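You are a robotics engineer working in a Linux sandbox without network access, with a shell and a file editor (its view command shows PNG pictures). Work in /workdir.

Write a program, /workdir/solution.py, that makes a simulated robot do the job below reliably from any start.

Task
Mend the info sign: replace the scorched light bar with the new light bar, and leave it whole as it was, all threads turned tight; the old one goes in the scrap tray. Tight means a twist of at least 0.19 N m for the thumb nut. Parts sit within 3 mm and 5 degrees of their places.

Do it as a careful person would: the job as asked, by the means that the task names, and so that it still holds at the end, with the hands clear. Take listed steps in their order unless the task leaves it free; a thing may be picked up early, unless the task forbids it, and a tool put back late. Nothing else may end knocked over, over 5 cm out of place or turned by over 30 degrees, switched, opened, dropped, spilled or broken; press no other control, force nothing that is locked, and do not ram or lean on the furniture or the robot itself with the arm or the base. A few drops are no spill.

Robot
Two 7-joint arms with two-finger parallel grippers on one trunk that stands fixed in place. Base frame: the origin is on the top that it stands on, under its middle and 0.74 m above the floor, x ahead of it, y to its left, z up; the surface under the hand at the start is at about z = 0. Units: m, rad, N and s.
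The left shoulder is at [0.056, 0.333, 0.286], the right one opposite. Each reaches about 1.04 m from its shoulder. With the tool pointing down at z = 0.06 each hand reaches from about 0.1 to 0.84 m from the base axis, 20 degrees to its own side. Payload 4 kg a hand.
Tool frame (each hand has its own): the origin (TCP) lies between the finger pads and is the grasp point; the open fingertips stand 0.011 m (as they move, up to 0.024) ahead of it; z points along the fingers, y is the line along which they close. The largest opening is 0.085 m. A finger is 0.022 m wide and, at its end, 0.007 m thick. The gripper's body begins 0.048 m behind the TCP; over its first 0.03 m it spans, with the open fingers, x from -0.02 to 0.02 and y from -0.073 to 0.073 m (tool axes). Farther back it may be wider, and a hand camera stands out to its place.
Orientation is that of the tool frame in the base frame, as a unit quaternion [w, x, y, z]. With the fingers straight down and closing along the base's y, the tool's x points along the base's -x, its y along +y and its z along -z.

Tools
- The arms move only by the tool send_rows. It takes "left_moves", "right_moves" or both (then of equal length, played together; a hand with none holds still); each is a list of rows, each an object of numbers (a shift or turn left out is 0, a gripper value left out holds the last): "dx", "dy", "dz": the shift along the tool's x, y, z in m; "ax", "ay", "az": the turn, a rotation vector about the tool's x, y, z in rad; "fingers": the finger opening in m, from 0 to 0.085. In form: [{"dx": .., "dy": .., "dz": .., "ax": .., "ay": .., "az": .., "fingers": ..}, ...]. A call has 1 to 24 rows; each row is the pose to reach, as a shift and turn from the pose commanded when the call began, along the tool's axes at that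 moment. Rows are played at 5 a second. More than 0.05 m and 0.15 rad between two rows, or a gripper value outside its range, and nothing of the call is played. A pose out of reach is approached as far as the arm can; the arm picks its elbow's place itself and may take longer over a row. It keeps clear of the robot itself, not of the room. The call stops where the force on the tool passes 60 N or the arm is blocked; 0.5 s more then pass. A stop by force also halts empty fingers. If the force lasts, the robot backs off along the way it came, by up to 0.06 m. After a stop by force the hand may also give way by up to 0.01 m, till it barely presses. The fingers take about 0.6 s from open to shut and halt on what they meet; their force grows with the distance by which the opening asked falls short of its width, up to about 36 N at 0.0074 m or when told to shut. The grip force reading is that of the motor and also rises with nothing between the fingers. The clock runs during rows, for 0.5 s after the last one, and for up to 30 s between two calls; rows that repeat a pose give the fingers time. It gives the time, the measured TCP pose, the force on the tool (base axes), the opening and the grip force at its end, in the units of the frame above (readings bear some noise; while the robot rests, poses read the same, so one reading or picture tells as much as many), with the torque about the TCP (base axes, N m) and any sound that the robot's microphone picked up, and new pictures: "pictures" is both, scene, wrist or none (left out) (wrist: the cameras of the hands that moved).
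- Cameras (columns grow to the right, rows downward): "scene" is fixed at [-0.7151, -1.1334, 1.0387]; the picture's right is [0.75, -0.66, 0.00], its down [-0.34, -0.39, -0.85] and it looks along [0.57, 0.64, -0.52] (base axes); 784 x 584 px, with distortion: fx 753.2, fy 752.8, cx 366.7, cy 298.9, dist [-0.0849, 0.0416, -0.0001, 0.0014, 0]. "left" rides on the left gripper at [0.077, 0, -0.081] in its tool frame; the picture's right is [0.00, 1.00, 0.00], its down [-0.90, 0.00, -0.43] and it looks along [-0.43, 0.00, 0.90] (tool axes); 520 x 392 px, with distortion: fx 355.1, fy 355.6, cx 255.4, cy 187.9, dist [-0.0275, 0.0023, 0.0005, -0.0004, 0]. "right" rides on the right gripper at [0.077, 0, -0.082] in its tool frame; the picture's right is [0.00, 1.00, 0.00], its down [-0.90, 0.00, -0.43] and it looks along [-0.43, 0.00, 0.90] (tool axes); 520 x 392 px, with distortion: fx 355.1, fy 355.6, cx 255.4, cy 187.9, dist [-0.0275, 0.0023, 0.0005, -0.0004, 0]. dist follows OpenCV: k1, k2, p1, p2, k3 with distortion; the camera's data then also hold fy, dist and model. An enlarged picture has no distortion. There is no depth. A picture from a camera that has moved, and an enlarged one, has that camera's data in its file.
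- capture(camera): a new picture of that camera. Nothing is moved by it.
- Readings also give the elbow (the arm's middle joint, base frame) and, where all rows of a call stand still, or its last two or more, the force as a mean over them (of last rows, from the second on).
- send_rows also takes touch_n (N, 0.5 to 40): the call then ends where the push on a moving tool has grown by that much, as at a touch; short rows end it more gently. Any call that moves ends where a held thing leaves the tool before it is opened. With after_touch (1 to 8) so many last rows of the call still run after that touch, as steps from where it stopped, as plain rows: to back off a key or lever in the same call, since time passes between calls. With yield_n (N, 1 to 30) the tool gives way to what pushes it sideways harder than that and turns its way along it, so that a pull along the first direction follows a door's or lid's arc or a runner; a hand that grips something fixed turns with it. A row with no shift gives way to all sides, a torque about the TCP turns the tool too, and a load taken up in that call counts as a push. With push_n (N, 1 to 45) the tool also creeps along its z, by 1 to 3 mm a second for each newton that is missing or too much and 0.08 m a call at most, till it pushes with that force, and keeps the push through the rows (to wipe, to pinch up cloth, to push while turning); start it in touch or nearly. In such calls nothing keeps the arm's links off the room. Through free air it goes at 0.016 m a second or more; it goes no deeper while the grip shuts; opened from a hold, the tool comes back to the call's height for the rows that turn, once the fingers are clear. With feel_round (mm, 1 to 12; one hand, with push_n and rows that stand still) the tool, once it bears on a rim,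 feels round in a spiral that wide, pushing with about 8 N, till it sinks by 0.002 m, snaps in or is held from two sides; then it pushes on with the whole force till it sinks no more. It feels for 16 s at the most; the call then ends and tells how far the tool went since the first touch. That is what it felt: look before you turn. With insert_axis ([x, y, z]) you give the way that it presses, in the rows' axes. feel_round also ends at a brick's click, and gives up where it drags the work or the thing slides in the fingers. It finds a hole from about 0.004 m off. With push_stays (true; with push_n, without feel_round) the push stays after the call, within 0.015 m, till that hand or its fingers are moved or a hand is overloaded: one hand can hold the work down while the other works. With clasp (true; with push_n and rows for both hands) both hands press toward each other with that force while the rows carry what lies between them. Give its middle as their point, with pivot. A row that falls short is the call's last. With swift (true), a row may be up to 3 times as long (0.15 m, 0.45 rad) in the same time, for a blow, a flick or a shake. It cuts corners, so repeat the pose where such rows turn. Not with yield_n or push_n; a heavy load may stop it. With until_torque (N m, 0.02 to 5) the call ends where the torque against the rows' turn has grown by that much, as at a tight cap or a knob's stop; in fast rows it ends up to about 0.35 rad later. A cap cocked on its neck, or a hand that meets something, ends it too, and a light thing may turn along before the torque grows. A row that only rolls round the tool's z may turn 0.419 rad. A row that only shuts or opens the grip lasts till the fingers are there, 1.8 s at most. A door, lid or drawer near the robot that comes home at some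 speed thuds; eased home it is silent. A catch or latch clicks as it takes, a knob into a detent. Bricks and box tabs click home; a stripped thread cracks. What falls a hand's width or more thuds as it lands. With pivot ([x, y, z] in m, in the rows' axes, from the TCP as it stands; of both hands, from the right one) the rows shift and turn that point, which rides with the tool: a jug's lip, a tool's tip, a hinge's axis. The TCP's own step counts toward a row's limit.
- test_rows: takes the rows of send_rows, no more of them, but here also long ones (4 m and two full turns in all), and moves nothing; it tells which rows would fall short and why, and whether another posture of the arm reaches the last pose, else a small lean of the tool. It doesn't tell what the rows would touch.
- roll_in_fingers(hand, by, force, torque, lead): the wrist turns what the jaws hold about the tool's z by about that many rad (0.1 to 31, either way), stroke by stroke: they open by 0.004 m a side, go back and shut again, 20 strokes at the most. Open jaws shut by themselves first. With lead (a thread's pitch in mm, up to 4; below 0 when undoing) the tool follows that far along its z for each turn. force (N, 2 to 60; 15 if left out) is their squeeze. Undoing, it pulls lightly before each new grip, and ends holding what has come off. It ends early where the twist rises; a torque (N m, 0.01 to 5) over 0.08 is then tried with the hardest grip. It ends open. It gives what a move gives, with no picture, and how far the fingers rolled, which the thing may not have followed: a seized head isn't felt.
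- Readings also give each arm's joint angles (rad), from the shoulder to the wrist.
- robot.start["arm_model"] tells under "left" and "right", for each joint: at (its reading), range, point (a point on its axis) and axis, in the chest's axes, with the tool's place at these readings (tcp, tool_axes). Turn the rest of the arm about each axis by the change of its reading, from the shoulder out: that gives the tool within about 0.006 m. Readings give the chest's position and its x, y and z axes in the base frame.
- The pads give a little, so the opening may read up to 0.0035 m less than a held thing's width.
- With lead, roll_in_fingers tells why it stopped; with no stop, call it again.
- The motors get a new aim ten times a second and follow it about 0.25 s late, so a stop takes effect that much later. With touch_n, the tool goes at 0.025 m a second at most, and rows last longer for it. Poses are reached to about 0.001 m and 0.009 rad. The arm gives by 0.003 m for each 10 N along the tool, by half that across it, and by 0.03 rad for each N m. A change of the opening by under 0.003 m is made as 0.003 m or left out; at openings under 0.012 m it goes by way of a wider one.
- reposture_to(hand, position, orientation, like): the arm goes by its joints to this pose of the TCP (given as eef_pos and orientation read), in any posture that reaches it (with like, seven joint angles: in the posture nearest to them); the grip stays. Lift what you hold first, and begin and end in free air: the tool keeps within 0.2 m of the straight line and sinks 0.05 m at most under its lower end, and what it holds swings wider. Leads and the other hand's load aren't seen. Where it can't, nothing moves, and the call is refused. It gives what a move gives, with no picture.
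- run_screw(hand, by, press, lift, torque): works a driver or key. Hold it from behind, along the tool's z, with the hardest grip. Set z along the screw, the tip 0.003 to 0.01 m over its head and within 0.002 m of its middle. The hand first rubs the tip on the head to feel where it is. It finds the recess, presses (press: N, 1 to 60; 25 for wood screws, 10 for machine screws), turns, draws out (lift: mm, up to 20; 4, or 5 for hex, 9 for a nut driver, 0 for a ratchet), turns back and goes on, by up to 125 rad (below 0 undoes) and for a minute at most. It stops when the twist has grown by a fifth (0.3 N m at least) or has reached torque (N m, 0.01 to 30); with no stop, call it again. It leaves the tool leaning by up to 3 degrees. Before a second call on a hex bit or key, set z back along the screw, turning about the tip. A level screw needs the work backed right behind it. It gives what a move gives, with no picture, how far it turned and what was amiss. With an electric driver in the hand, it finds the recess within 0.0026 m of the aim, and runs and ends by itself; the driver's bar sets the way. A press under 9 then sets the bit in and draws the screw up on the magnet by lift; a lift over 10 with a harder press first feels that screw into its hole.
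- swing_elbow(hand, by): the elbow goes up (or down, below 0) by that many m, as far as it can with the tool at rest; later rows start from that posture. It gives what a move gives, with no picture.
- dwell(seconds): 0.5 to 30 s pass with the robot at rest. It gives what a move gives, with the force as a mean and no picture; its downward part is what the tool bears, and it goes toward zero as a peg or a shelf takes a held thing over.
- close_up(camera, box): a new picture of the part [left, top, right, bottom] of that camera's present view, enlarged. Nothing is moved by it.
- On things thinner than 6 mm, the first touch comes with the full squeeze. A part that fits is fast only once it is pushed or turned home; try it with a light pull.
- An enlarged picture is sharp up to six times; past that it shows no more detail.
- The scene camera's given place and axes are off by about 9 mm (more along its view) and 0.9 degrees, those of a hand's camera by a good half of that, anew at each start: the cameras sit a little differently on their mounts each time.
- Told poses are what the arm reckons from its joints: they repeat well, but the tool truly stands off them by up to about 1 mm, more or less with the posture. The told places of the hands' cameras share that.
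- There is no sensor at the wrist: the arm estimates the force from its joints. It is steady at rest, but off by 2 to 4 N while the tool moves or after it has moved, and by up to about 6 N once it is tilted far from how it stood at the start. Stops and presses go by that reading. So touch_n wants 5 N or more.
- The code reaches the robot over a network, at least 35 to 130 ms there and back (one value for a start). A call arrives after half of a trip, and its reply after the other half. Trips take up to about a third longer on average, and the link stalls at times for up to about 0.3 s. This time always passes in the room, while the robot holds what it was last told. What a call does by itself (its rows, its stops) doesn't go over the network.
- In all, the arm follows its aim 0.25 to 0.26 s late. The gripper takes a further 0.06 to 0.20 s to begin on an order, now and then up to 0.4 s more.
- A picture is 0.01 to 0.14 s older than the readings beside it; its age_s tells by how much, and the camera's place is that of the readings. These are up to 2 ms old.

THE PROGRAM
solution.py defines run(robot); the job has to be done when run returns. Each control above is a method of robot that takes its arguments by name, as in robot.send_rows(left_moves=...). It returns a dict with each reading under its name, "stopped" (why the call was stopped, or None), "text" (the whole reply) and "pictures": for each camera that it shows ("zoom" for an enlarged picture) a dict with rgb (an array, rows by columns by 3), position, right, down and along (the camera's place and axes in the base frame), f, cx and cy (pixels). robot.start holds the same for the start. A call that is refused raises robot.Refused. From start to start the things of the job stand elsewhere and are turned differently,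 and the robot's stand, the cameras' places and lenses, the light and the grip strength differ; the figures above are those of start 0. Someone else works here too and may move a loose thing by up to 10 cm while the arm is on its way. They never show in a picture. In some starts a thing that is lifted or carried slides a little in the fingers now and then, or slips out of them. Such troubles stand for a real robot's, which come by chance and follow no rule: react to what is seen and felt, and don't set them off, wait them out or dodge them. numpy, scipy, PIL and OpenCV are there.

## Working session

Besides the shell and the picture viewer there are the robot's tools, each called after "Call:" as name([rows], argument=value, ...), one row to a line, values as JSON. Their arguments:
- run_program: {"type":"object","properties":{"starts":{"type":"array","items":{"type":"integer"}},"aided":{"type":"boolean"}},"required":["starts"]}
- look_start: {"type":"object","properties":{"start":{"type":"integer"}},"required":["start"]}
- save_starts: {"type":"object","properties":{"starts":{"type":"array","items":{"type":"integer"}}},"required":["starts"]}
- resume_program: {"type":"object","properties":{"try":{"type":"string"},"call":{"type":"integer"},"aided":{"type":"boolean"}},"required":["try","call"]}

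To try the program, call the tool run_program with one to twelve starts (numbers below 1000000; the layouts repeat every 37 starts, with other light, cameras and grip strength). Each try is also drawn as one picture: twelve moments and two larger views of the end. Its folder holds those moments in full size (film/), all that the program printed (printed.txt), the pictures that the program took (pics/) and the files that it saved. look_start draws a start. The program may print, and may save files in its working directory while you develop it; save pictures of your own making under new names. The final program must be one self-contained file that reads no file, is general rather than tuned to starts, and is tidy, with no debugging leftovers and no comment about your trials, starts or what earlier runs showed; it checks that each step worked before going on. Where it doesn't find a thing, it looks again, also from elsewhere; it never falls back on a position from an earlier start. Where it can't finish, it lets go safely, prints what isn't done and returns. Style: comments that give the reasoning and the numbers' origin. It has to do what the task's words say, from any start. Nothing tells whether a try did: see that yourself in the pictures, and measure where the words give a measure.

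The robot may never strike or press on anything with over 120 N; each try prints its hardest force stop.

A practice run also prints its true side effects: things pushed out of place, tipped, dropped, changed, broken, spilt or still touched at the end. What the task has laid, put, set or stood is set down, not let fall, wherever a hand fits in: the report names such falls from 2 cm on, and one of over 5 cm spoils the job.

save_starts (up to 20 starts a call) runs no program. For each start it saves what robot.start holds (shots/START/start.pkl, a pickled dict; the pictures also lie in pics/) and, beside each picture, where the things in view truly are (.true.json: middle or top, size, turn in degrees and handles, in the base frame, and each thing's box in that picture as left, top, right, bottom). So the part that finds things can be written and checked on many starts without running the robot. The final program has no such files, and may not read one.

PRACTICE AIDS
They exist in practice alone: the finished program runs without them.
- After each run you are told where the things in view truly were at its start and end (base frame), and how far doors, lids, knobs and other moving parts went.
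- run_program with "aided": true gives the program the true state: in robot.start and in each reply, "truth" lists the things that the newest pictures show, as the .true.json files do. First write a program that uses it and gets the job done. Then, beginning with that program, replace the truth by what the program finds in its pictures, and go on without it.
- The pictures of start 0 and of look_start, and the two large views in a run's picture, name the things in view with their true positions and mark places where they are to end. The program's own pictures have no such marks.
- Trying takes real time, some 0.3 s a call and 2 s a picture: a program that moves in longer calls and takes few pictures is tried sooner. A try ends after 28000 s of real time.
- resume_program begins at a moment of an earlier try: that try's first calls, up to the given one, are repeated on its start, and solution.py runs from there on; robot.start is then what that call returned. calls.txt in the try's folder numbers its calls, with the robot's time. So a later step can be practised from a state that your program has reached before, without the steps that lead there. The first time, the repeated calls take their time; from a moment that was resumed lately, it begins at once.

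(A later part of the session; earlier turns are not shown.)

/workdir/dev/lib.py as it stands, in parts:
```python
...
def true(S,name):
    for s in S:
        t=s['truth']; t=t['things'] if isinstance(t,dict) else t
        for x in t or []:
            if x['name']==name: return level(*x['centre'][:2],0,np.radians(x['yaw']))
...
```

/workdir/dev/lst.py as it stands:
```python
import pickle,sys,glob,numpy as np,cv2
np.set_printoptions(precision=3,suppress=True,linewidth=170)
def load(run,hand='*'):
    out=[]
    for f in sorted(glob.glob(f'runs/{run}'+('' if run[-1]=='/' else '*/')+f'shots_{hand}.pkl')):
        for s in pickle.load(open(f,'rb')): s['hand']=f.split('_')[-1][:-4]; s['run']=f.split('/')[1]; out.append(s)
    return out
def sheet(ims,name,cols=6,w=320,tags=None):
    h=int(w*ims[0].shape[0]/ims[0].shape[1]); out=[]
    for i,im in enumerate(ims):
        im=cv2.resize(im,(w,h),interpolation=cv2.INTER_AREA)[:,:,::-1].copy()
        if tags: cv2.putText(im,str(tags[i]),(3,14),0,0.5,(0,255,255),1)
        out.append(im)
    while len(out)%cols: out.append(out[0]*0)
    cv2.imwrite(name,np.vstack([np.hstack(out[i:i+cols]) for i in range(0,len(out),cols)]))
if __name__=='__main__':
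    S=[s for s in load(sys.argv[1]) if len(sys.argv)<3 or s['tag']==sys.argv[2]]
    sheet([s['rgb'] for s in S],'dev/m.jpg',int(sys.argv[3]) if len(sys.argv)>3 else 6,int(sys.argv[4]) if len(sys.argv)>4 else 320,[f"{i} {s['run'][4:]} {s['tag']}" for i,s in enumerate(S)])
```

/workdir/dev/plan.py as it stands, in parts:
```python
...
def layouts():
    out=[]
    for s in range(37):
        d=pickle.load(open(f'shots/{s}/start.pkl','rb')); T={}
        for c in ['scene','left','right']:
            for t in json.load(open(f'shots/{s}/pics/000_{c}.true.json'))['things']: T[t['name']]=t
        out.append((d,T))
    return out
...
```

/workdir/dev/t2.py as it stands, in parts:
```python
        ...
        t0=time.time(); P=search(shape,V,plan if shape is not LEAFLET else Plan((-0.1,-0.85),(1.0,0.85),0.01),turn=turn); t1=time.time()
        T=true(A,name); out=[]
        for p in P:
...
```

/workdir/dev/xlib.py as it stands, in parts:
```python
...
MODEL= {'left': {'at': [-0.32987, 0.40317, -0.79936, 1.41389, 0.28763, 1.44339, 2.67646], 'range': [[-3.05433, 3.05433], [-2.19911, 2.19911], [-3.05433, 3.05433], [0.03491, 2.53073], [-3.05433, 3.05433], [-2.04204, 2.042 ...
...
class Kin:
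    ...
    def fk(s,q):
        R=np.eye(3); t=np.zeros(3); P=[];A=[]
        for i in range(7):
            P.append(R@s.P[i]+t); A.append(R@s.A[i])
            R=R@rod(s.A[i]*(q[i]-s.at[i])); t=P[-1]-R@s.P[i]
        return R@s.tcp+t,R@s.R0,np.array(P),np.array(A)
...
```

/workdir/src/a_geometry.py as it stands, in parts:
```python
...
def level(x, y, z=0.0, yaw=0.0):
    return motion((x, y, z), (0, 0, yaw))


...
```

```bash
cd /workdir; cat dev/plan.py dev/xlib.py; cat shots/0/pics/000_scene.true.json | head -c 3000
```

```text
import json,pickle,numpy as np,cv2
def layouts():
    out=[]
    for s in range(37):
        d=pickle.load(open(f'shots/{s}/start.pkl','rb')); T={}
        for c in ['scene','left','right']:
            for t in json.load(open(f'shots/{s}/pics/000_{c}.true.json'))['things']: T[t['name']]=t
        out.append((d,T))
    return out
if __name__=='__main__':
    W=240; sc=150
    sheet=np.full((5*190,8*W,3),255,np.uint8)
    for s,(d,T) in enumerate(layouts()):
        im=np.full((190,W,3),235,np.uint8); px=lambda p:(int(W/2-p[1]*sc),int(165-p[0]*sc))
        def rect(c,yaw,a,b,col):
            R=np.array([[np.cos(yaw),-np.sin(yaw)],[np.sin(yaw),np.cos(yaw)]])
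            cv2.fillPoly(im,[np.array([px(np.array(c[:2])+R@[i*a/2,j*b/2]) for i,j in [(1,1),(1,-1),(-1,-1),(-1,1)]])],col)
        for n,col in [('repair leaflet',(150,150,150)),('sign housing',(200,50,0)),('scrap tray',(0,0,220)),('new light bar',(0,150,150))]:
            if n in T: t=T[n]; rect(t['centre'],np.radians(t['yaw']),t['size'][0],t['size'][1],col)
        for y in (0.33,-0.33):
            cv2.circle(im,px((0.06,y)),7,(0,0,0),-1); cv2.circle(im,px((0.06,y)),int(.26*sc),(0,160,0),1); cv2.circle(im,px((0.06,y)),int(.72*sc),(0,160,0),1)
        cv2.circle(im,px((0,0)),6,(0,0,0),-1)
        for h in ('left','right'): cv2.drawMarker(im,px(d[h+'_eef_pos']),(255,0,255),0,6)
        cv2.putText(im,str(s),(3,14),0,0.5,(0,0,0),1); cv2.rectangle(im,(0,0),(W-1,189),(0,0,0))
        sheet[s//8*190:s//8*190+190,s%8*W:s%8*W+W]=im
        print(s,[ (n[:6],T[n]['centre'][:2],T[n]['yaw']) for n in ('sign housing','new light bar','repair leaflet') if n in T], np.round([d['left_eef_pos'][2],d['right_eef_pos'][2]],2))
    cv2.imwrite('dev/plan.png',sheet)
import numpy as np, pickle
from scipy.spatial.transform import Rotation as Rot
np.set_printoptions(precision=4,suppress=True,linewidth=160)
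def q2R(q): return Rot.from_quat([q[1],q[2],q[3],q[0]]).as_matrix()
def R2q(R):
    q=Rot.from_matrix(R).as_quat(); return [float(q[3]),float(q[0]),float(q[1]),float(q[2])]
def Rz(a): return Rot.from_rotvec([0,0,a]).as_matrix()
def down(yaw,pitch=0.,roll=0.):
    return Rz(yaw)@Rot.from_rotvec([0,pitch,0]).as_matrix()@Rot.from_rotvec([roll,0,0]).as_matrix()@np.diag([-1.,1,-1])
class H:
    def __init__(s,robot,name):
        s.r=robot; s.n=name; s.upd(robot.start); s.shots=[]
    def upd(s,r):
        if s.n+'_eef_pos' in r:
            s.p=np.array(r[s.n+'_eef_pos']); s.R=q2R(r[s.n+'_orientation']); s.F=np.array(r[s.n+'_contact_force']); s.T=np.array(r[s.n+'_wrist_torque'])
            s.w=r[s.n+'_grip_width']; s.gf=r[s.n+'_grip_force']; s.q=np.array(r[s.n+'_joint angles'])
        s.last=r; return r
    def say(s,tag):
        extra=[l for l in s.last["text"].split("\n") if "joints allow" not in l and not l.startswith(("stopped in",'left_','right_','chest','time_s'))]
        print(tag,'t',s.last.get('time_s'),s.n,'p',s.p,'F',s.F,'T',s.T,'w',s.w,s.gf,'q',s.q.round(2),s.last['stopped'],extra)
    def move(s,p=None,R=None,fingers=None,step=0.04,astep=0.13,hold=0,**kw):
        p=s.p if p is None else np.array(p,float); R=s.R if R is None else R
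        while True:
            d=s.R.T@(p-s.p); a=Rot.from_matrix(s.R.T@R).as_rotvec()
            n=max(1,int(np.ceil(max(np.linalg.norm(d)/step,np.linalg.norm(a)/astep))))
            m=min(n,24-hold); rows=[]
            for i in list(range(1,m+1))+[m]*hold:
                v=np.r_[d,a]*i/n
                row=dict(zip(['dx','dy','dz','ax','ay','az'],map(float,v)))
                if fingers is not None: row['fingers']=fingers
                rows.append(row)
            r=s.upd(s.r.send_rows(**{s.n+'_moves':rows},**kw))
            if m==n or r['stopped']: return r
    def grip(s,w,n=2):
        return s.upd(s.r.send_rows(**{s.n+'_moves':[{'fingers':w}]*n}))
    def rep(s,p,R,like=None):
        kw={} if like is None else dict(like=list(map(float,like)))
        return s.upd(s.r.reposture_to(hand=s.n,position=list(map(float,p)),orientation=R2q(R),**kw))
    def shot(s,tag,box=None):
        r=s.r.capture(camera=s.n) if box is None else s.r.close_up(camera=s.n,box=box)
        pic=dict(r['pictures'][s.n if box is None else 'zoom']); pic.update(tag=tag,p=s.p,R=s.R,w=s.w,q=s.q,truth=r.get('truth'))
        s.shots.append(pic); pickle.dump(s.shots,open(f'shots_{s.n}.pkl','wb')); return r
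def thing(r,name): 
    t=r['truth']; t=t['things'] if isinstance(t,dict) else t
    return [x for x in t if x['name']==name]
def view_pose(target,yaw,dist,tilt=0.):
    "tool pose whose camera looks at target from dist; tilt = lean of camera axis from vertical"
    R=down(yaw,0.445-tilt)
    ax=R@np.array([-0.4304,0,0.9026]); c=np.array(target)-dist*ax
    return c-R@np.array([0.077,0,-0.081]),R
def tr(h,*names):
    r=h.shot('x'); print('    ',[(t['name'][-6:],t['centre'],t['yaw'],t['tilt']) for n in names for t in thing(r,n)]); return r
def spin(h,a,dz=0.,step=0.41,**kw):
    n=int(np.ceil(abs(a)/step))
    return h.upd(h.r.send_rows(**{h.n+'_moves':[{'az':a*i/n,'dz':dz*i/n} for i in range(1,n+1)]},**kw))
def wrap(a): return (a+np.pi)%(2*np.pi)-np.pi
def az_of(h,p):
    sg=1 if h.n=='left' else -1
    return sg,np.arctan2(p[1]-sg*0.333,p[0]-0.06)
def yaw_now(h):
    sg,az=az_of(h,h.p); est=az+sg*(np.pi-h.q[6])
    y=np.arctan2(-h.R[0,1],h.R[1,1]); return est+wrap(y-est)
def go(h,p,yaw=None,pitch=0.,fingers=None,step=0.045,**kw):
    "yaw is unwrapped"
    p=np.array(p,float)
    while True:
        y0=yaw_now(h); yaw=y0 if yaw is None else yaw
        t0=Rot.from_matrix(Rz(-y0)@h.R@np.diag([-1.,1,-1])).as_rotvec(); t1=np.array([0,pitch,0])
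        n=max(1,int(np.ceil(max(np.linalg.norm(p-h.p)/step,(abs(yaw-y0)+np.linalg.norm(t1-t0))/0.14))))
        m=min(n,21); rows=[]
        for i in range(1,m+1):
            f=i/n; R=Rz(y0+f*(yaw-y0))@Rot.from_rotvec(t0+f*(t1-t0)).as_matrix()@np.diag([-1.,1,-1])
            v=np.r_[h.R.T@(p-h.p)*f,Rot.from_matrix(h.R.T@R).as_rotvec()]
            row=dict(zip(['dx','dy','dz','ax','ay','az'],map(float,v)))
            if fingers is not None: row['fingers']=fingers
            rows.append(row)
        r=h.upd(h.r.send_rows(**{h.n+'_moves':rows},**kw))
        if m==n or r['stopped']: return r
def look(h,target,yaw,dist,tilt=0.,**kw):
    p,R=view_pose(target,yaw,dist,tilt); return go(h,p,yaw,0.445-tilt,**kw)
MODEL= {'left': {'at': [-0.32987, 0.40317, -0.79936, 1.41389, 0.28763, 1.44339, 2.67646], 'range': [[-3.05433, 3.05433], [-2.19911, 2.19911], [-3.05433, 3.05433], [0.03491, 2.53073], [-3.05433, 3.05433], [-2.04204, 2.04204], [-3.05433, 3.05433]], 'point': [[0.06, 0.33, -0.1283], [0.0583, 0.3351, 0.0], [0.1343, 0.3679, 0.1935], [0.2098, 0.389, 0.3889], [0.3921, 0.2907, 0.3643], [0.4859, 0.2434, 0.3509], [0.486, 0.2433, 0.1835]], 'axis': [[0.0, 0.0, -1.0], [-0.324, 0.9461, 0.0], [0.3712, 0.1271, 0.9198], [0.3981, 0.8732, -0.2813], [0.8866, -0.4449, -0.1264], [0.4485, 0.8938, 0.0002], [0.0006, -0.0001, -1.0]], 'slides': [False, False, False, False, False, False, False], 'tcp': [0.486, 0.2432, 0.0414], 'tool_axes': [[-1.0, 0.0, -0.0006], [0.0, 1.0, -0.0001], [0.0006, -0.0001, -1.0]]}, 'right': {'at': [-0.16005, 0.33964, -0.79517, 1.57533, 0.24801, 1.33169, 2.47523], 'range': [[-3.05433, 3.05433], [-2.19911, 2.19911], [-3.05433, 3.05433], [0.03491, 2.53073], [-3.05433, 3.05433], [-2.04204, 2.04204], [-3.05433, 3.05433]], 'point': [[0.06, -0.33, -0.1283], [0.0591, -0.3353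, 0.0], [0.1273, -0.3528, 0.1984], [0.193, -0.3588, 0.3983], [0.3487, -0.2287, 0.3503], [0.4295, -0.165, 0.3252], [0.4294, -0.165, 0.1577]], 'axis': [[0.0, 0.0, 1.0], [0.1593, 0.9872, 0.0], [-0.3288, 0.0531, -0.9429], [-0.5531, 0.7985, 0.2378], [-0.764, -0.5999, 0.2374], [-0.6177, 0.7864, -0.0006], [0.0001, 0.0008, 1.0]], 'slides': [False, False, False, False, False, False, False], 'tcp': [0.4294, -0.1651, 0.0157], 'tool_axes': [[-1.0, 0.0006, 0.0001], [0.0006, 1.0, -0.0008], [-0.0001, -0.0008, -1.0]]}}
import cv2
def rod(v): return cv2.Rodrigues(np.asarray(v,float))[0]
def logR(R): return Rot.from_matrix(R).as_rotvec()
class Kin:
    def __init__(s,m):
        s.at=np.array(m['at']); s.P=np.array(m['point'])+[0,0,0.2858]; s.A=np.array(m['axis']); s.A/=np.linalg.norm(s.A,axis=1)[:,None]
        s.tcp=np.array(m['tcp'])+[0,0,0.2858]; s.R0=Rot.from_matrix(np.array(m['tool_axes']).T).as_matrix(); s.rng=np.array(m['range'])
    def fk(s,q):
        R=np.eye(3); t=np.zeros(3); P=[];A=[]
        for i in range(7):
            P.append(R@s.P[i]+t); A.append(R@s.A[i])
            R=R@rod(s.A[i]*(q[i]-s.at[i])); t=P[-1]-R@s.P[i]
        return R@s.tcp+t,R@s.R0,np.array(P),np.array(A)
    def ik(s,p,R,q):
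        q=np.array(q,float); fr=[0,1,3,4,5,6]
        for it in range(60):
            pp,RR,P,A=s.fk(q); e=np.r_[p-pp,0.3*logR(R@RR.T)]
            if np.linalg.norm(e)<1e-4: return q
            J=np.c_[np.cross(A,pp-P),0.3*A].T[:,fr]
            d=np.linalg.solve(J.T@J+1e-4*np.eye(6),J.T@e); q[fr]+=d*min(1,0.4/np.abs(d).max())
        return None
def planar(h,p,yaw,pitch=0.):
    sg,az=az_of(h,p); k=Kin(MODEL[h.n])
    return k.ik(np.array(p),down(yaw,pitch),[-sg*az,0.5,0,1.7,0,0.94,np.pi-sg*(yaw-az)])
def jgo(h,p,yaw,pitch=0.):
    q=planar(h,p,yaw,pitch); t=h.last.get('time_s'); q0=h.q
    try: h.rep(p,down(yaw,pitch),like=q)
    except h.r.Refused as e: print('refused',e,q); return False
    print('   jgo want',q.round(2),'dq',np.abs(q-q0).max().round(2),'dt',h.last['time_s']-(t or 0),'err',h.p-p,logR(down(yaw,pitch).T@h.R)); h.say('jgo'); return True
{"time_s": 0.0, "things": [{"name": "sign housing", "centre": [0.325, 0.187, 0.027], "size": [0.32, 0.17, 0.054], "yaw": -32.0, "tilt": 0, "foot_top_z": [0.0, 0.054], "box": [263, 287, 387, 328]}, {"name": "new light bar", "centre": [0.279, -0.077, 0.008], "size": [0.18, 0.018, 0.015], "yaw": -74.0, "tilt": 0, "foot_top_z": [0.0, 0.015], "box": [346, 340, 416, 372]}, {"name": "sign face", "centre": [0.325, 0.187, 0.047], "size": [0.243, 0.163, 0.022], "yaw": -32.0, "tilt": 0, "foot_top_z": [0.036, 0.058], "box": [281, 277, 371, 307]}, {"name": "sign frame", "centre": [0.325, 0.187, 0.047], "size": [0.32, 0.17, 0.013], "yaw": -32.0, "tilt": 0, "foot_top_z": [0.04, 0.053], "box": [263, 270, 387, 314]}, {"name": "thumb nut", "centre": [0.202, 0.265, 0.053], "size": [0.025, 0.025, 0.016], "yaw": -32.0, "tilt": 0, "foot_top_z": [0.045, 0.061], "box": [264, 288, 274, 298]}, {"name": "thumb nut", "centre": [0.447, 0.109, 0.053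], "size": [0.025, 0.025, 0.016], "yaw": -32.0, "tilt": 0, "foot_top_z": [0.045, 0.061], "box": [376, 280, 385, 290]}, {"name": "scrap", "top": [0.348, -0.393, 0.004], "size": [0.234, 0.104], "yaw": 7.0}, {"name": "repair leaflet", "centre": [0.66, -0.216, 0.133], "size": [0.42, 0.193, 0.265], "yaw": -104.0, "tilt": 0, "foot_top_z": [0.0, 0.265], "box": [452, 195, 621, 380]}, {"name": "scrap tray", "centre": [0.348, -0.393, 0.014], "size": [0.24, 0.11, 0.028], "yaw": 7.0, "tilt": 0, "foot_top_z": [0.0, 0.028], "box": [451, 367, 552, 448]}]}
```

View /workdir/dev/plan.png

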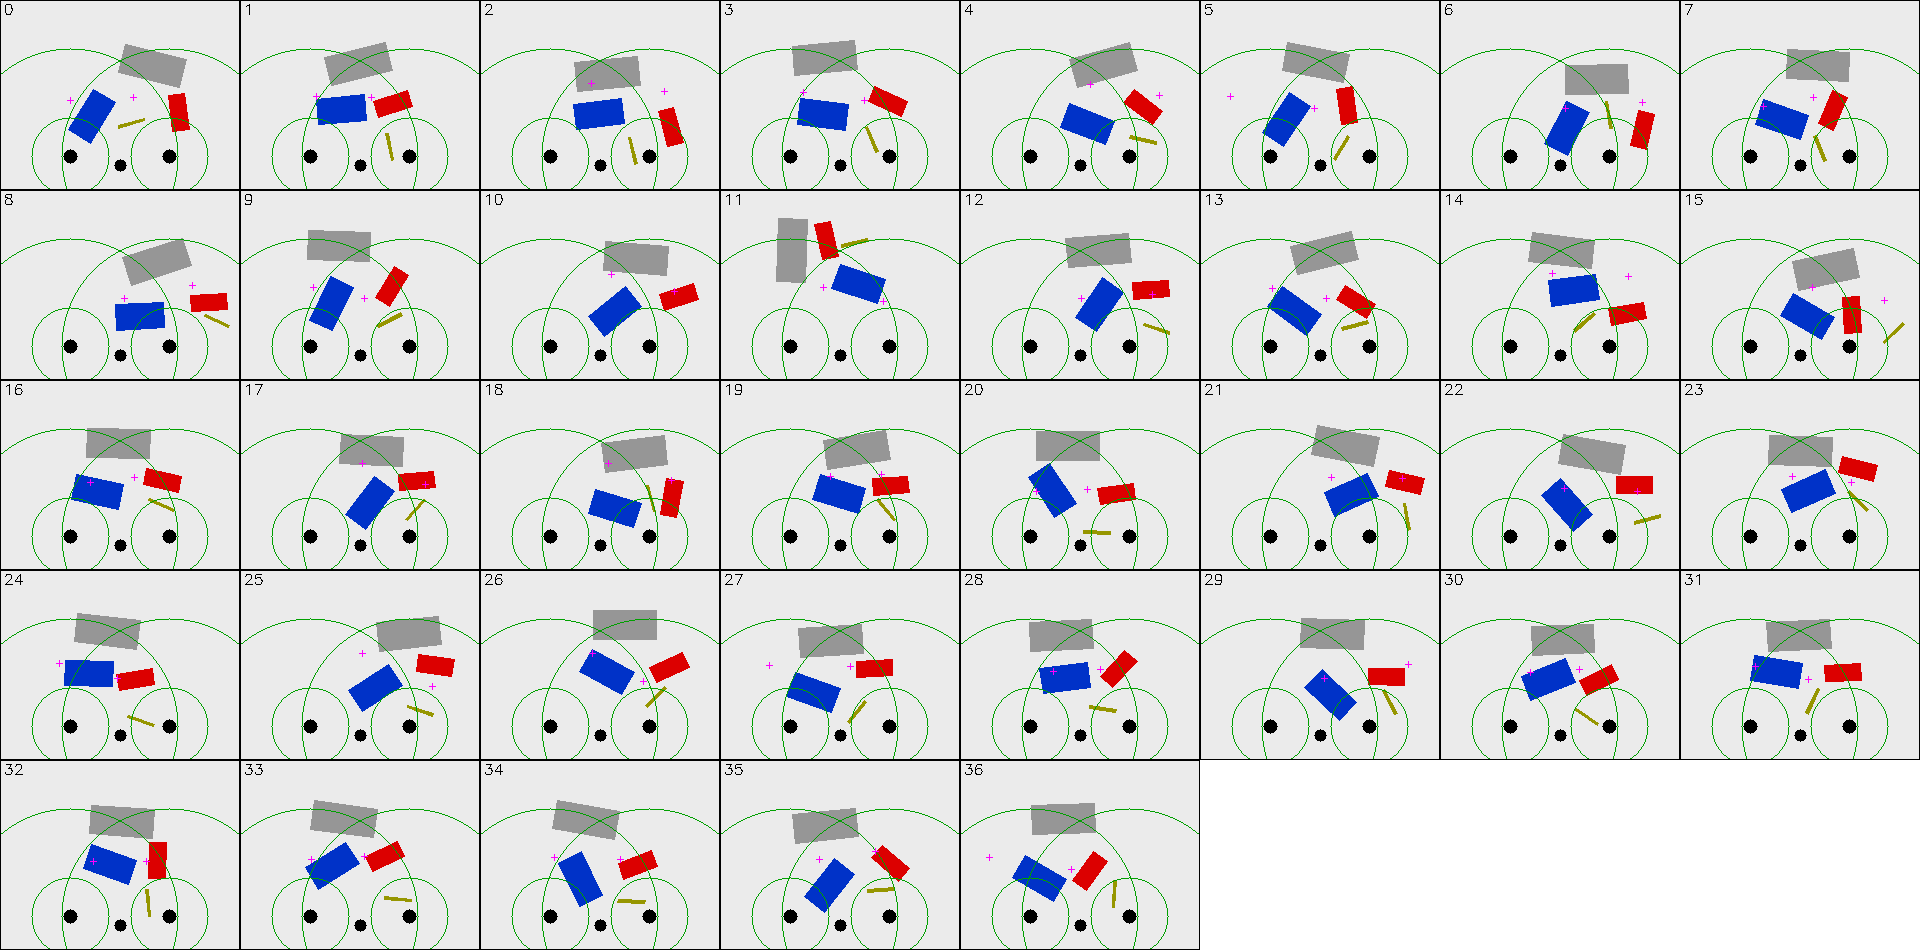

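View /workdir/start0/pics/000_scene.png

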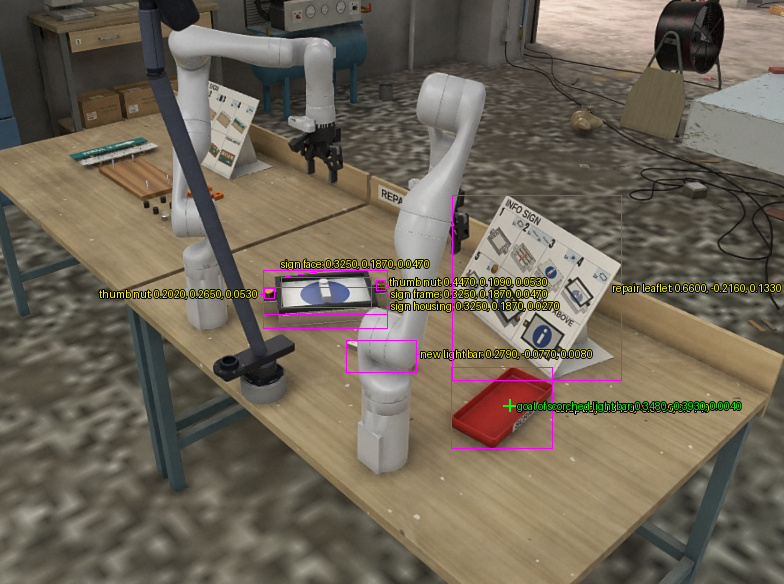

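```bash
cd /workdir; python - <<'E'
import re
s=open('dev/t2.py').read()
s=s.replace("ims=[]\nfor st","from plan import layouts\nLAY=layouts()\nims=[]\nfor st")
s=s.replace("T=true(A,name); out=[]","x=LAY[st][1][name]; T=level(*x['centre'][:2],0,np.radians(x['yaw'])); out=[]")
open('dev/t2.py','w').write(s)
E
time python dev/t2.py
```

```text
0 sign f 325 187 -32 1.7 317 190 -33 s0.98 n510 | 338 210 -45 s0.21 n120 | 256 231 -33 s0.45 n176 | 319 164 134 s0.23 n63
0 new li 279 -77 -74 0.4 276 -76 107 s0.96 n157 | 891 618 35 s0.34 n55 | 271 -60 106 s0.98 n123 | 874 606 35 s0.28 n46
0 scrap  348 -393 7 0.4 349 -390 7 s0.77 n72 | 336 -392 8 s0.79 n41 | 389 -385 7 s0.63 n51 | 309 -395 7 s0.47 n49
0 repair 660 -216 -104 2.1 572 -192 -104 s0.89 n66 | 572 -192 -104 s0.89 n66 | 390 591 179 s0.42 n46 | 408 594 179 s0.42 n45
5 sign f 305 221 -34 1.8 307 221 -35 s0.93 n539 | 247 267 -36 s0.47 n150 | 307 221 -35 s0.93 n539 | 323 238 -51 s0.19 n109
5 new li 113 -143 148 0.4 117 -135 148 s0.96 n146 | 891 676 89 s0.47 n68 | 124 -146 148 s0.97 n158 | 99 -124 148 s0.96 n128
5 scrap  394 -181 -172 0.4 400 -173 8 s0.92 n56 | 371 -180 7 s0.91 n49 | 426 -173 7 s0.54 n39 | 352 -183 7 s0.62 n30
5 repair 684 28 -101 2.3 589 45 -102 s0.90 n62 | 611 32 78 s0.37 n32 | 584 19 -102 s0.91 n39 | 621 11 74 s0.37 n36
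10 sign f 288 -102 -51 1.8 284 -102 -51 s0.98 n563 | 337 -62 -52 s0.54 n29 | 265 -123 148 s0.17 n100 | 351 -176 -51 s0.32 n188Traceback (most recent call last):
  File "/workdir/dev/t2.py", line 12, in <module>
    x=LAY[st][1][name]; T=level(*x['centre'][:2],0,np.radians(x['yaw'])); out=[]
      ~~~~~~~~~~^^^^^^
KeyError: 'new light bar'

real	0m16.161s
user	0m15.848s
sys	0m0.417s
```

```bash
cd /workdir; ls runs/023_start10; sed -i 's/x=LAY\[st\]\[1\]\[name\]; T=level(\*x\[.centre.\]\[:2\],0,np.radians(x\[.yaw.\])); out=\[\]/x=LAY[st][1].get(name); T=level(*x["centre"][:2],0,np.radians(x["yaw"])) if x else true(A,name); out=[]/' dev/t2.py; time python dev/t2.py
```

```text
calls.txt
film
film.png
pics
printed.txt
shots_left.pkl
shots_right.pkl
solution.py
0 sign f 325 187 -32 1.6 317 190 -33 s0.98 n510 | 338 210 -45 s0.21 n120 | 256 231 -33 s0.45 n176 | 319 164 134 s0.23 n63
0 new li 279 -77 -74 0.4 276 -76 107 s0.96 n157 | 891 618 35 s0.34 n55 | 271 -60 106 s0.98 n123 | 874 606 35 s0.28 n46
0 scrap  348 -393 7 0.4 349 -390 7 s0.77 n72 | 336 -392 8 s0.79 n41 | 389 -385 7 s0.63 n51 | 309 -395 7 s0.47 n49
0 repair 660 -216 -104 2.1 572 -192 -104 s0.89 n66 | 572 -192 -104 s0.89 n66 | 390 591 179 s0.42 n46 | 408 594 179 s0.42 n45
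5 sign f 305 221 -34 1.6 307 221 -35 s0.93 n539 | 247 267 -36 s0.47 n150 | 307 221 -35 s0.93 n539 | 323 238 -51 s0.19 n109
5 new li 113 -143 148 0.4 117 -135 148 s0.96 n146 | 891 676 89 s0.47 n68 | 124 -146 148 s0.97 n158 | 99 -124 148 s0.96 n128
5 scrap  394 -181 -172 0.4 400 -173 8 s0.92 n56 | 371 -180 7 s0.91 n49 | 426 -173 7 s0.54 n39 | 352 -183 7 s0.62 n30
5 repair 684 28 -101 2.0 589 45 -102 s0.90 n62 | 611 32 78 s0.37 n32 | 584 19 -102 s0.91 n39 | 621 11 74 s0.37 n36
10 sign f 288 -102 -51 1.8 284 -102 -51 s0.98 n563 | 337 -62 -52 s0.54 n29 | 265 -123 148 s0.17 n100 | 351 -176 -51 s0.32 n188
10 new li 155 -609 -70 0.4 160 -615 110 s1.00 n31 | 167 -634 110 s0.92 n24 | 640 451 -1 s0.41 n67 | 175 457 -1 s0.40 n65
10 scrap  386 -525 108 0.4 396 -528 109 s0.56 n65 | 396 -528 109 s0.56 n66 | 385 -497 109 s0.48 n56 | 406 -559 109 s0.48 n51
10 repair 644 -242 -94 2.3 550 -230 -93 s0.74 n66 | 550 -230 -93 s0.75 n67 | 542 -261 -93 s0.79 n27 | 585 -236 87 s0.39 n41
11 sign f 473 -125 71 1.8 476 -118 71 s0.99 n571 | 836 429 178 s0.36 n120 | 408 -158 -177 s0.23 n54 | 481 -128 -110 s0.95 n549
11 new li 746 -97 103 0.4 33 532 -0 s0.44 n71 | 43 534 3 s0.42 n69 | 9 534 -3 s0.44 n72 | 70 532 -0 s0.44 n72
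11 scrap  763 89 -168 0.4 763 90 12 s0.91 n29 | 773 78 9 s0.68 n34 | 791 87 15 s0.35 n34 | 769 86 12 s0.52 n55
11 repair 699 322 -2 2.2 692 228 -2 s1.00 n33 | 705 222 -2 s0.70 n55 | 670 220 -2 s0.86 n25 | 692 227 -2 s1.00 n33
15 sign f 257 -50 -121 1.7 258 -53 -121 s0.96 n541 | 258 -53 -121 s0.96 n541 | 198 -65 -31 s0.40 n160 | 230 -41 79 s0.17 n96
15 new li 147 -626 -47 0.4 144 -632 133 s0.45 n73 | 155 -644 133 s0.39 n64 | 129 -617 133 s0.35 n57 | 797 490 29 s0.35 n57
15 scrap  266 -346 -177 0.4 269 -349 3 s0.63 n74 | 254 -342 4 s0.65 n46 | 280 -374 5 s1.00 n12 | 225 -344 4 s0.52 n32
15 repair 570 -174 -78 2.1 475 -193 -78 s0.68 n77 | 475 -193 -78 s0.67 n76 | 479 -197 -78 s0.82 n41 | 445 -38 -78 s0.60 n39
20 sign f 363 186 -146 1.7 364 187 -146 s0.97 n564 | 363 184 -146 s0.98 n245 | 353 203 20 s0.23 n62 | 446 243 34 s0.39 n191
20 new li 83 -111 -93 0.4 86 -105 90 s0.47 n76 | 89 -126 86 s0.59 n96 | 84 -88 86 s0.63 n59 | 911 618 90 s0.34 n56
20 scrap  339 -246 98 0.4 339 -249 98 s0.71 n46 | 345 -237 98 s0.45 n53 | 339 -249 98 s0.71 n46 | 332 -201 98 s0.47 n23
20 repair 661 78 -90 2.2 566 76 -90 s0.96 n46 | 565 43 -90 s0.83 n39 | 424 -292 -86 s0.16 n15 | 340 50 41 s0.39 n33
real	0m37.507s
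user	0m37.287s
sys	0m0.260s
```

View /workdir/dev/m.jpg

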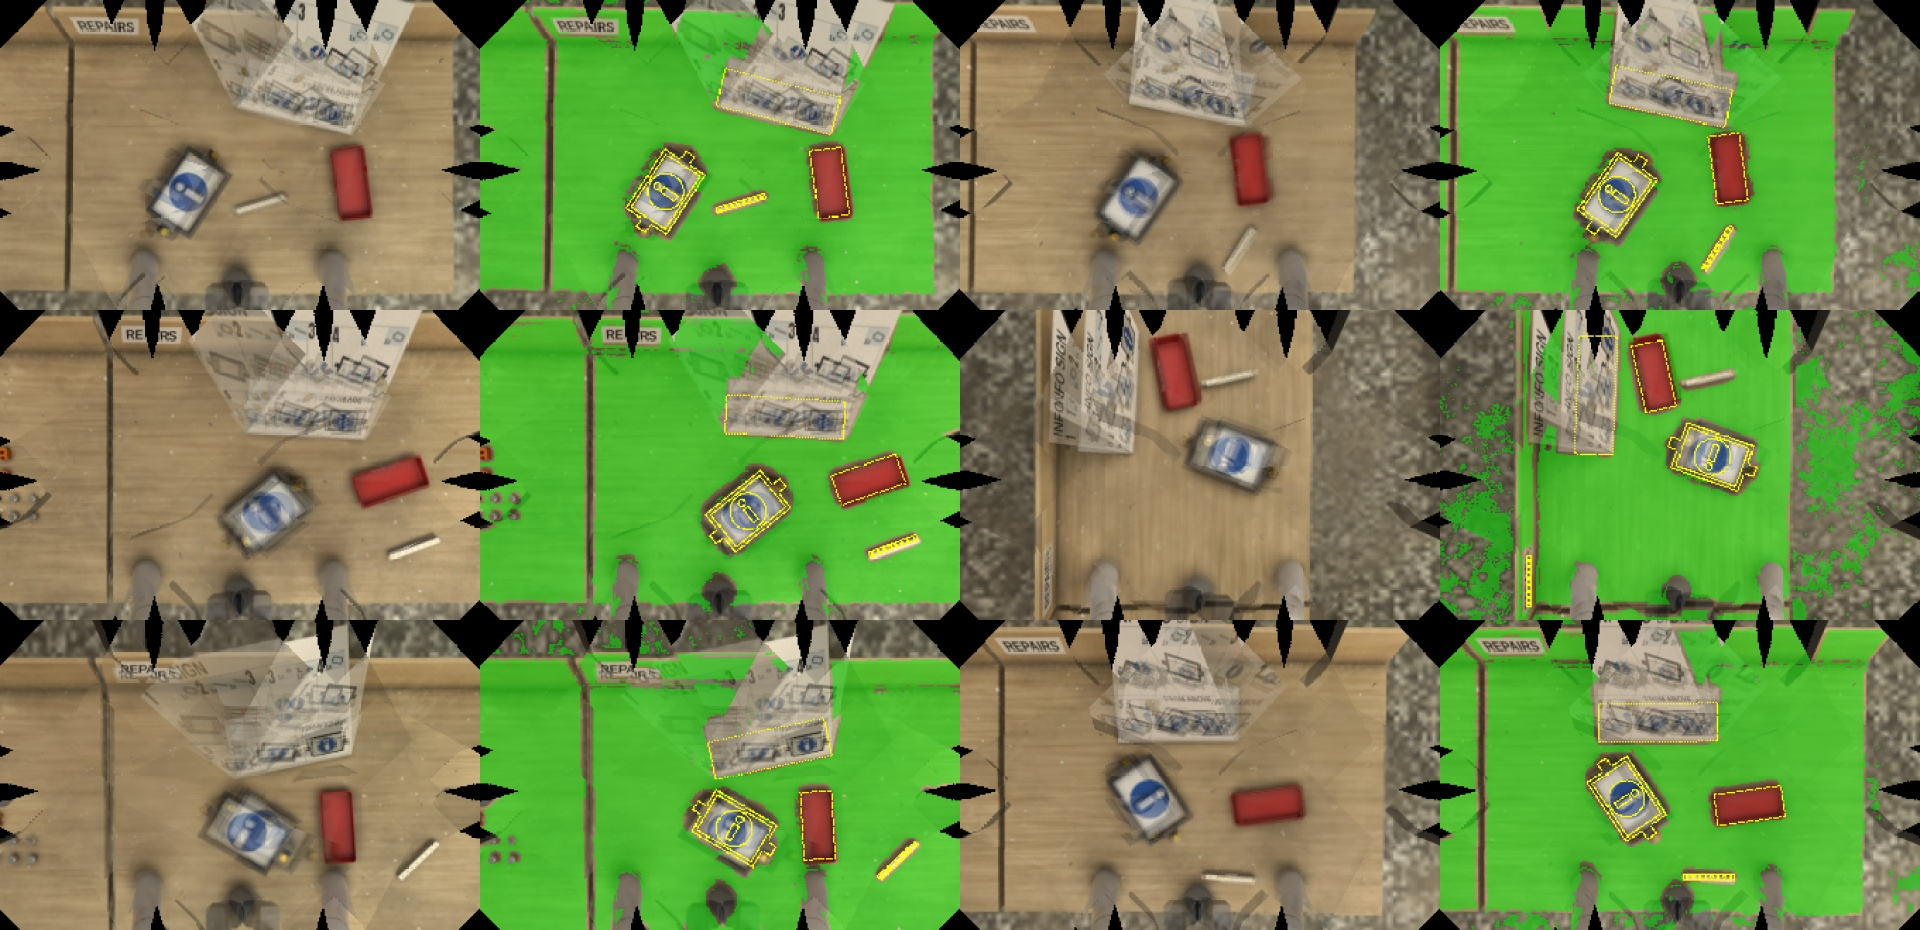

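```bash
cd /workdir; python dev/lst.py 014 ; python - <<'E'
import sys; sys.path.insert(0,'dev')
from xlib import *
from plan import layouts
L=layouts()
print(np.ptp([d['chest position'] for d,_ in L],axis=0), np.ptp([d['arm_model']['left']['point'][0] for d,_ in L],axis=0),np.ptp([d['arm_model']['right']['point'][0] for d,_ in L],axis=0))
for h in MODEL:
    k=Kin(MODEL[h]); p,R,P,A=k.fk(np.zeros(7)); print(h,p,R,P,A,sep='\n')
nd=[]
for s,(d,T) in enumerate(L):
    t=T['sign housing']; y=np.radians(t['yaw'])
    for sg in (1,-1):
        n=np.array(t['centre'][:2])+sg*0.145*np.array([np.cos(y),np.sin(y)])
        nd.append((s,*[round(float(np.linalg.norm(n-b)),3) for b in ([0.06,0.33],[0.06,-0.33],[0,0])]))
print(sorted(nd,key=lambda r:min(r[1:]))[:16])
E
```

```text
[0.0004 0.0004 0.0006] [0. 0. 0.] [0. 0. 0.]
left
[0.06   0.3287 1.3305]
[[-1.      0.0001  0.0001]
 [-0.0001 -1.      0.    ]
 [ 0.0001  0.      1.    ]]
[[0.06   0.33   0.1575]
 [0.06   0.3354 0.2858]
 [0.06   0.3418 0.4962]
 [0.06   0.3353 0.7066]
 [0.06   0.3289 0.9151]
 [0.06   0.3287 1.021 ]
 [0.06   0.3287 1.1884]]
[[ 0.      0.     -1.    ]
 [-0.0001  1.      0.    ]
 [ 0.     -0.      1.    ]
 [ 0.      1.      0.    ]
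 [-0.     -0.      1.    ]
 [-0.      1.     -0.    ]
 [ 0.0001  0.      1.    ]]
right
[ 0.0599 -0.3287  1.3304]
[[-1.      0.0002 -0.0001]
 [-0.0002 -1.      0.    ]
 [-0.0001  0.      1.    ]]
[[ 0.06   -0.33    0.1575]
 [ 0.06   -0.3354  0.2858]
 [ 0.06   -0.3418  0.4962]
 [ 0.06   -0.3354  0.7066]
 [ 0.06   -0.329   0.915 ]
 [ 0.06   -0.3288  1.0209]
 [ 0.0599 -0.3287  1.1884]]
[[ 0.      0.      1.    ]
 [-0.0001  1.      0.    ]
 [ 0.0001  0.     -1.    ]
 [-0.0001  1.      0.    ]
 [ 0.0001  0.     -1.    ]
 [-0.0001  1.     -0.    ]
 [ 0.0001 -0.     -1.    ]]
[(6, 0.314, 0.355, 0.118), (5, 0.128, 0.644, 0.354), (0, 0.157, 0.611, 0.332), (17, 0.325, 0.368, 0.167), (9, 0.17, 0.6, 0.328), (18, 0.584, 0.17, 0.312), (29, 0.517, 0.186, 0.242), (34, 0.288, 0.413, 0.188), (35, 0.19, 0.502, 0.223), (10, 0.347, 0.367, 0.197), (15, 0.519, 0.198, 0.252), (22, 0.485, 0.21, 0.216), (8, 0.643, 0.213, 0.386), (4, 0.538, 0.216, 0.286), (13, 0.317, 0.409, 0.217), (12, 0.407, 0.322, 0.219)]
```

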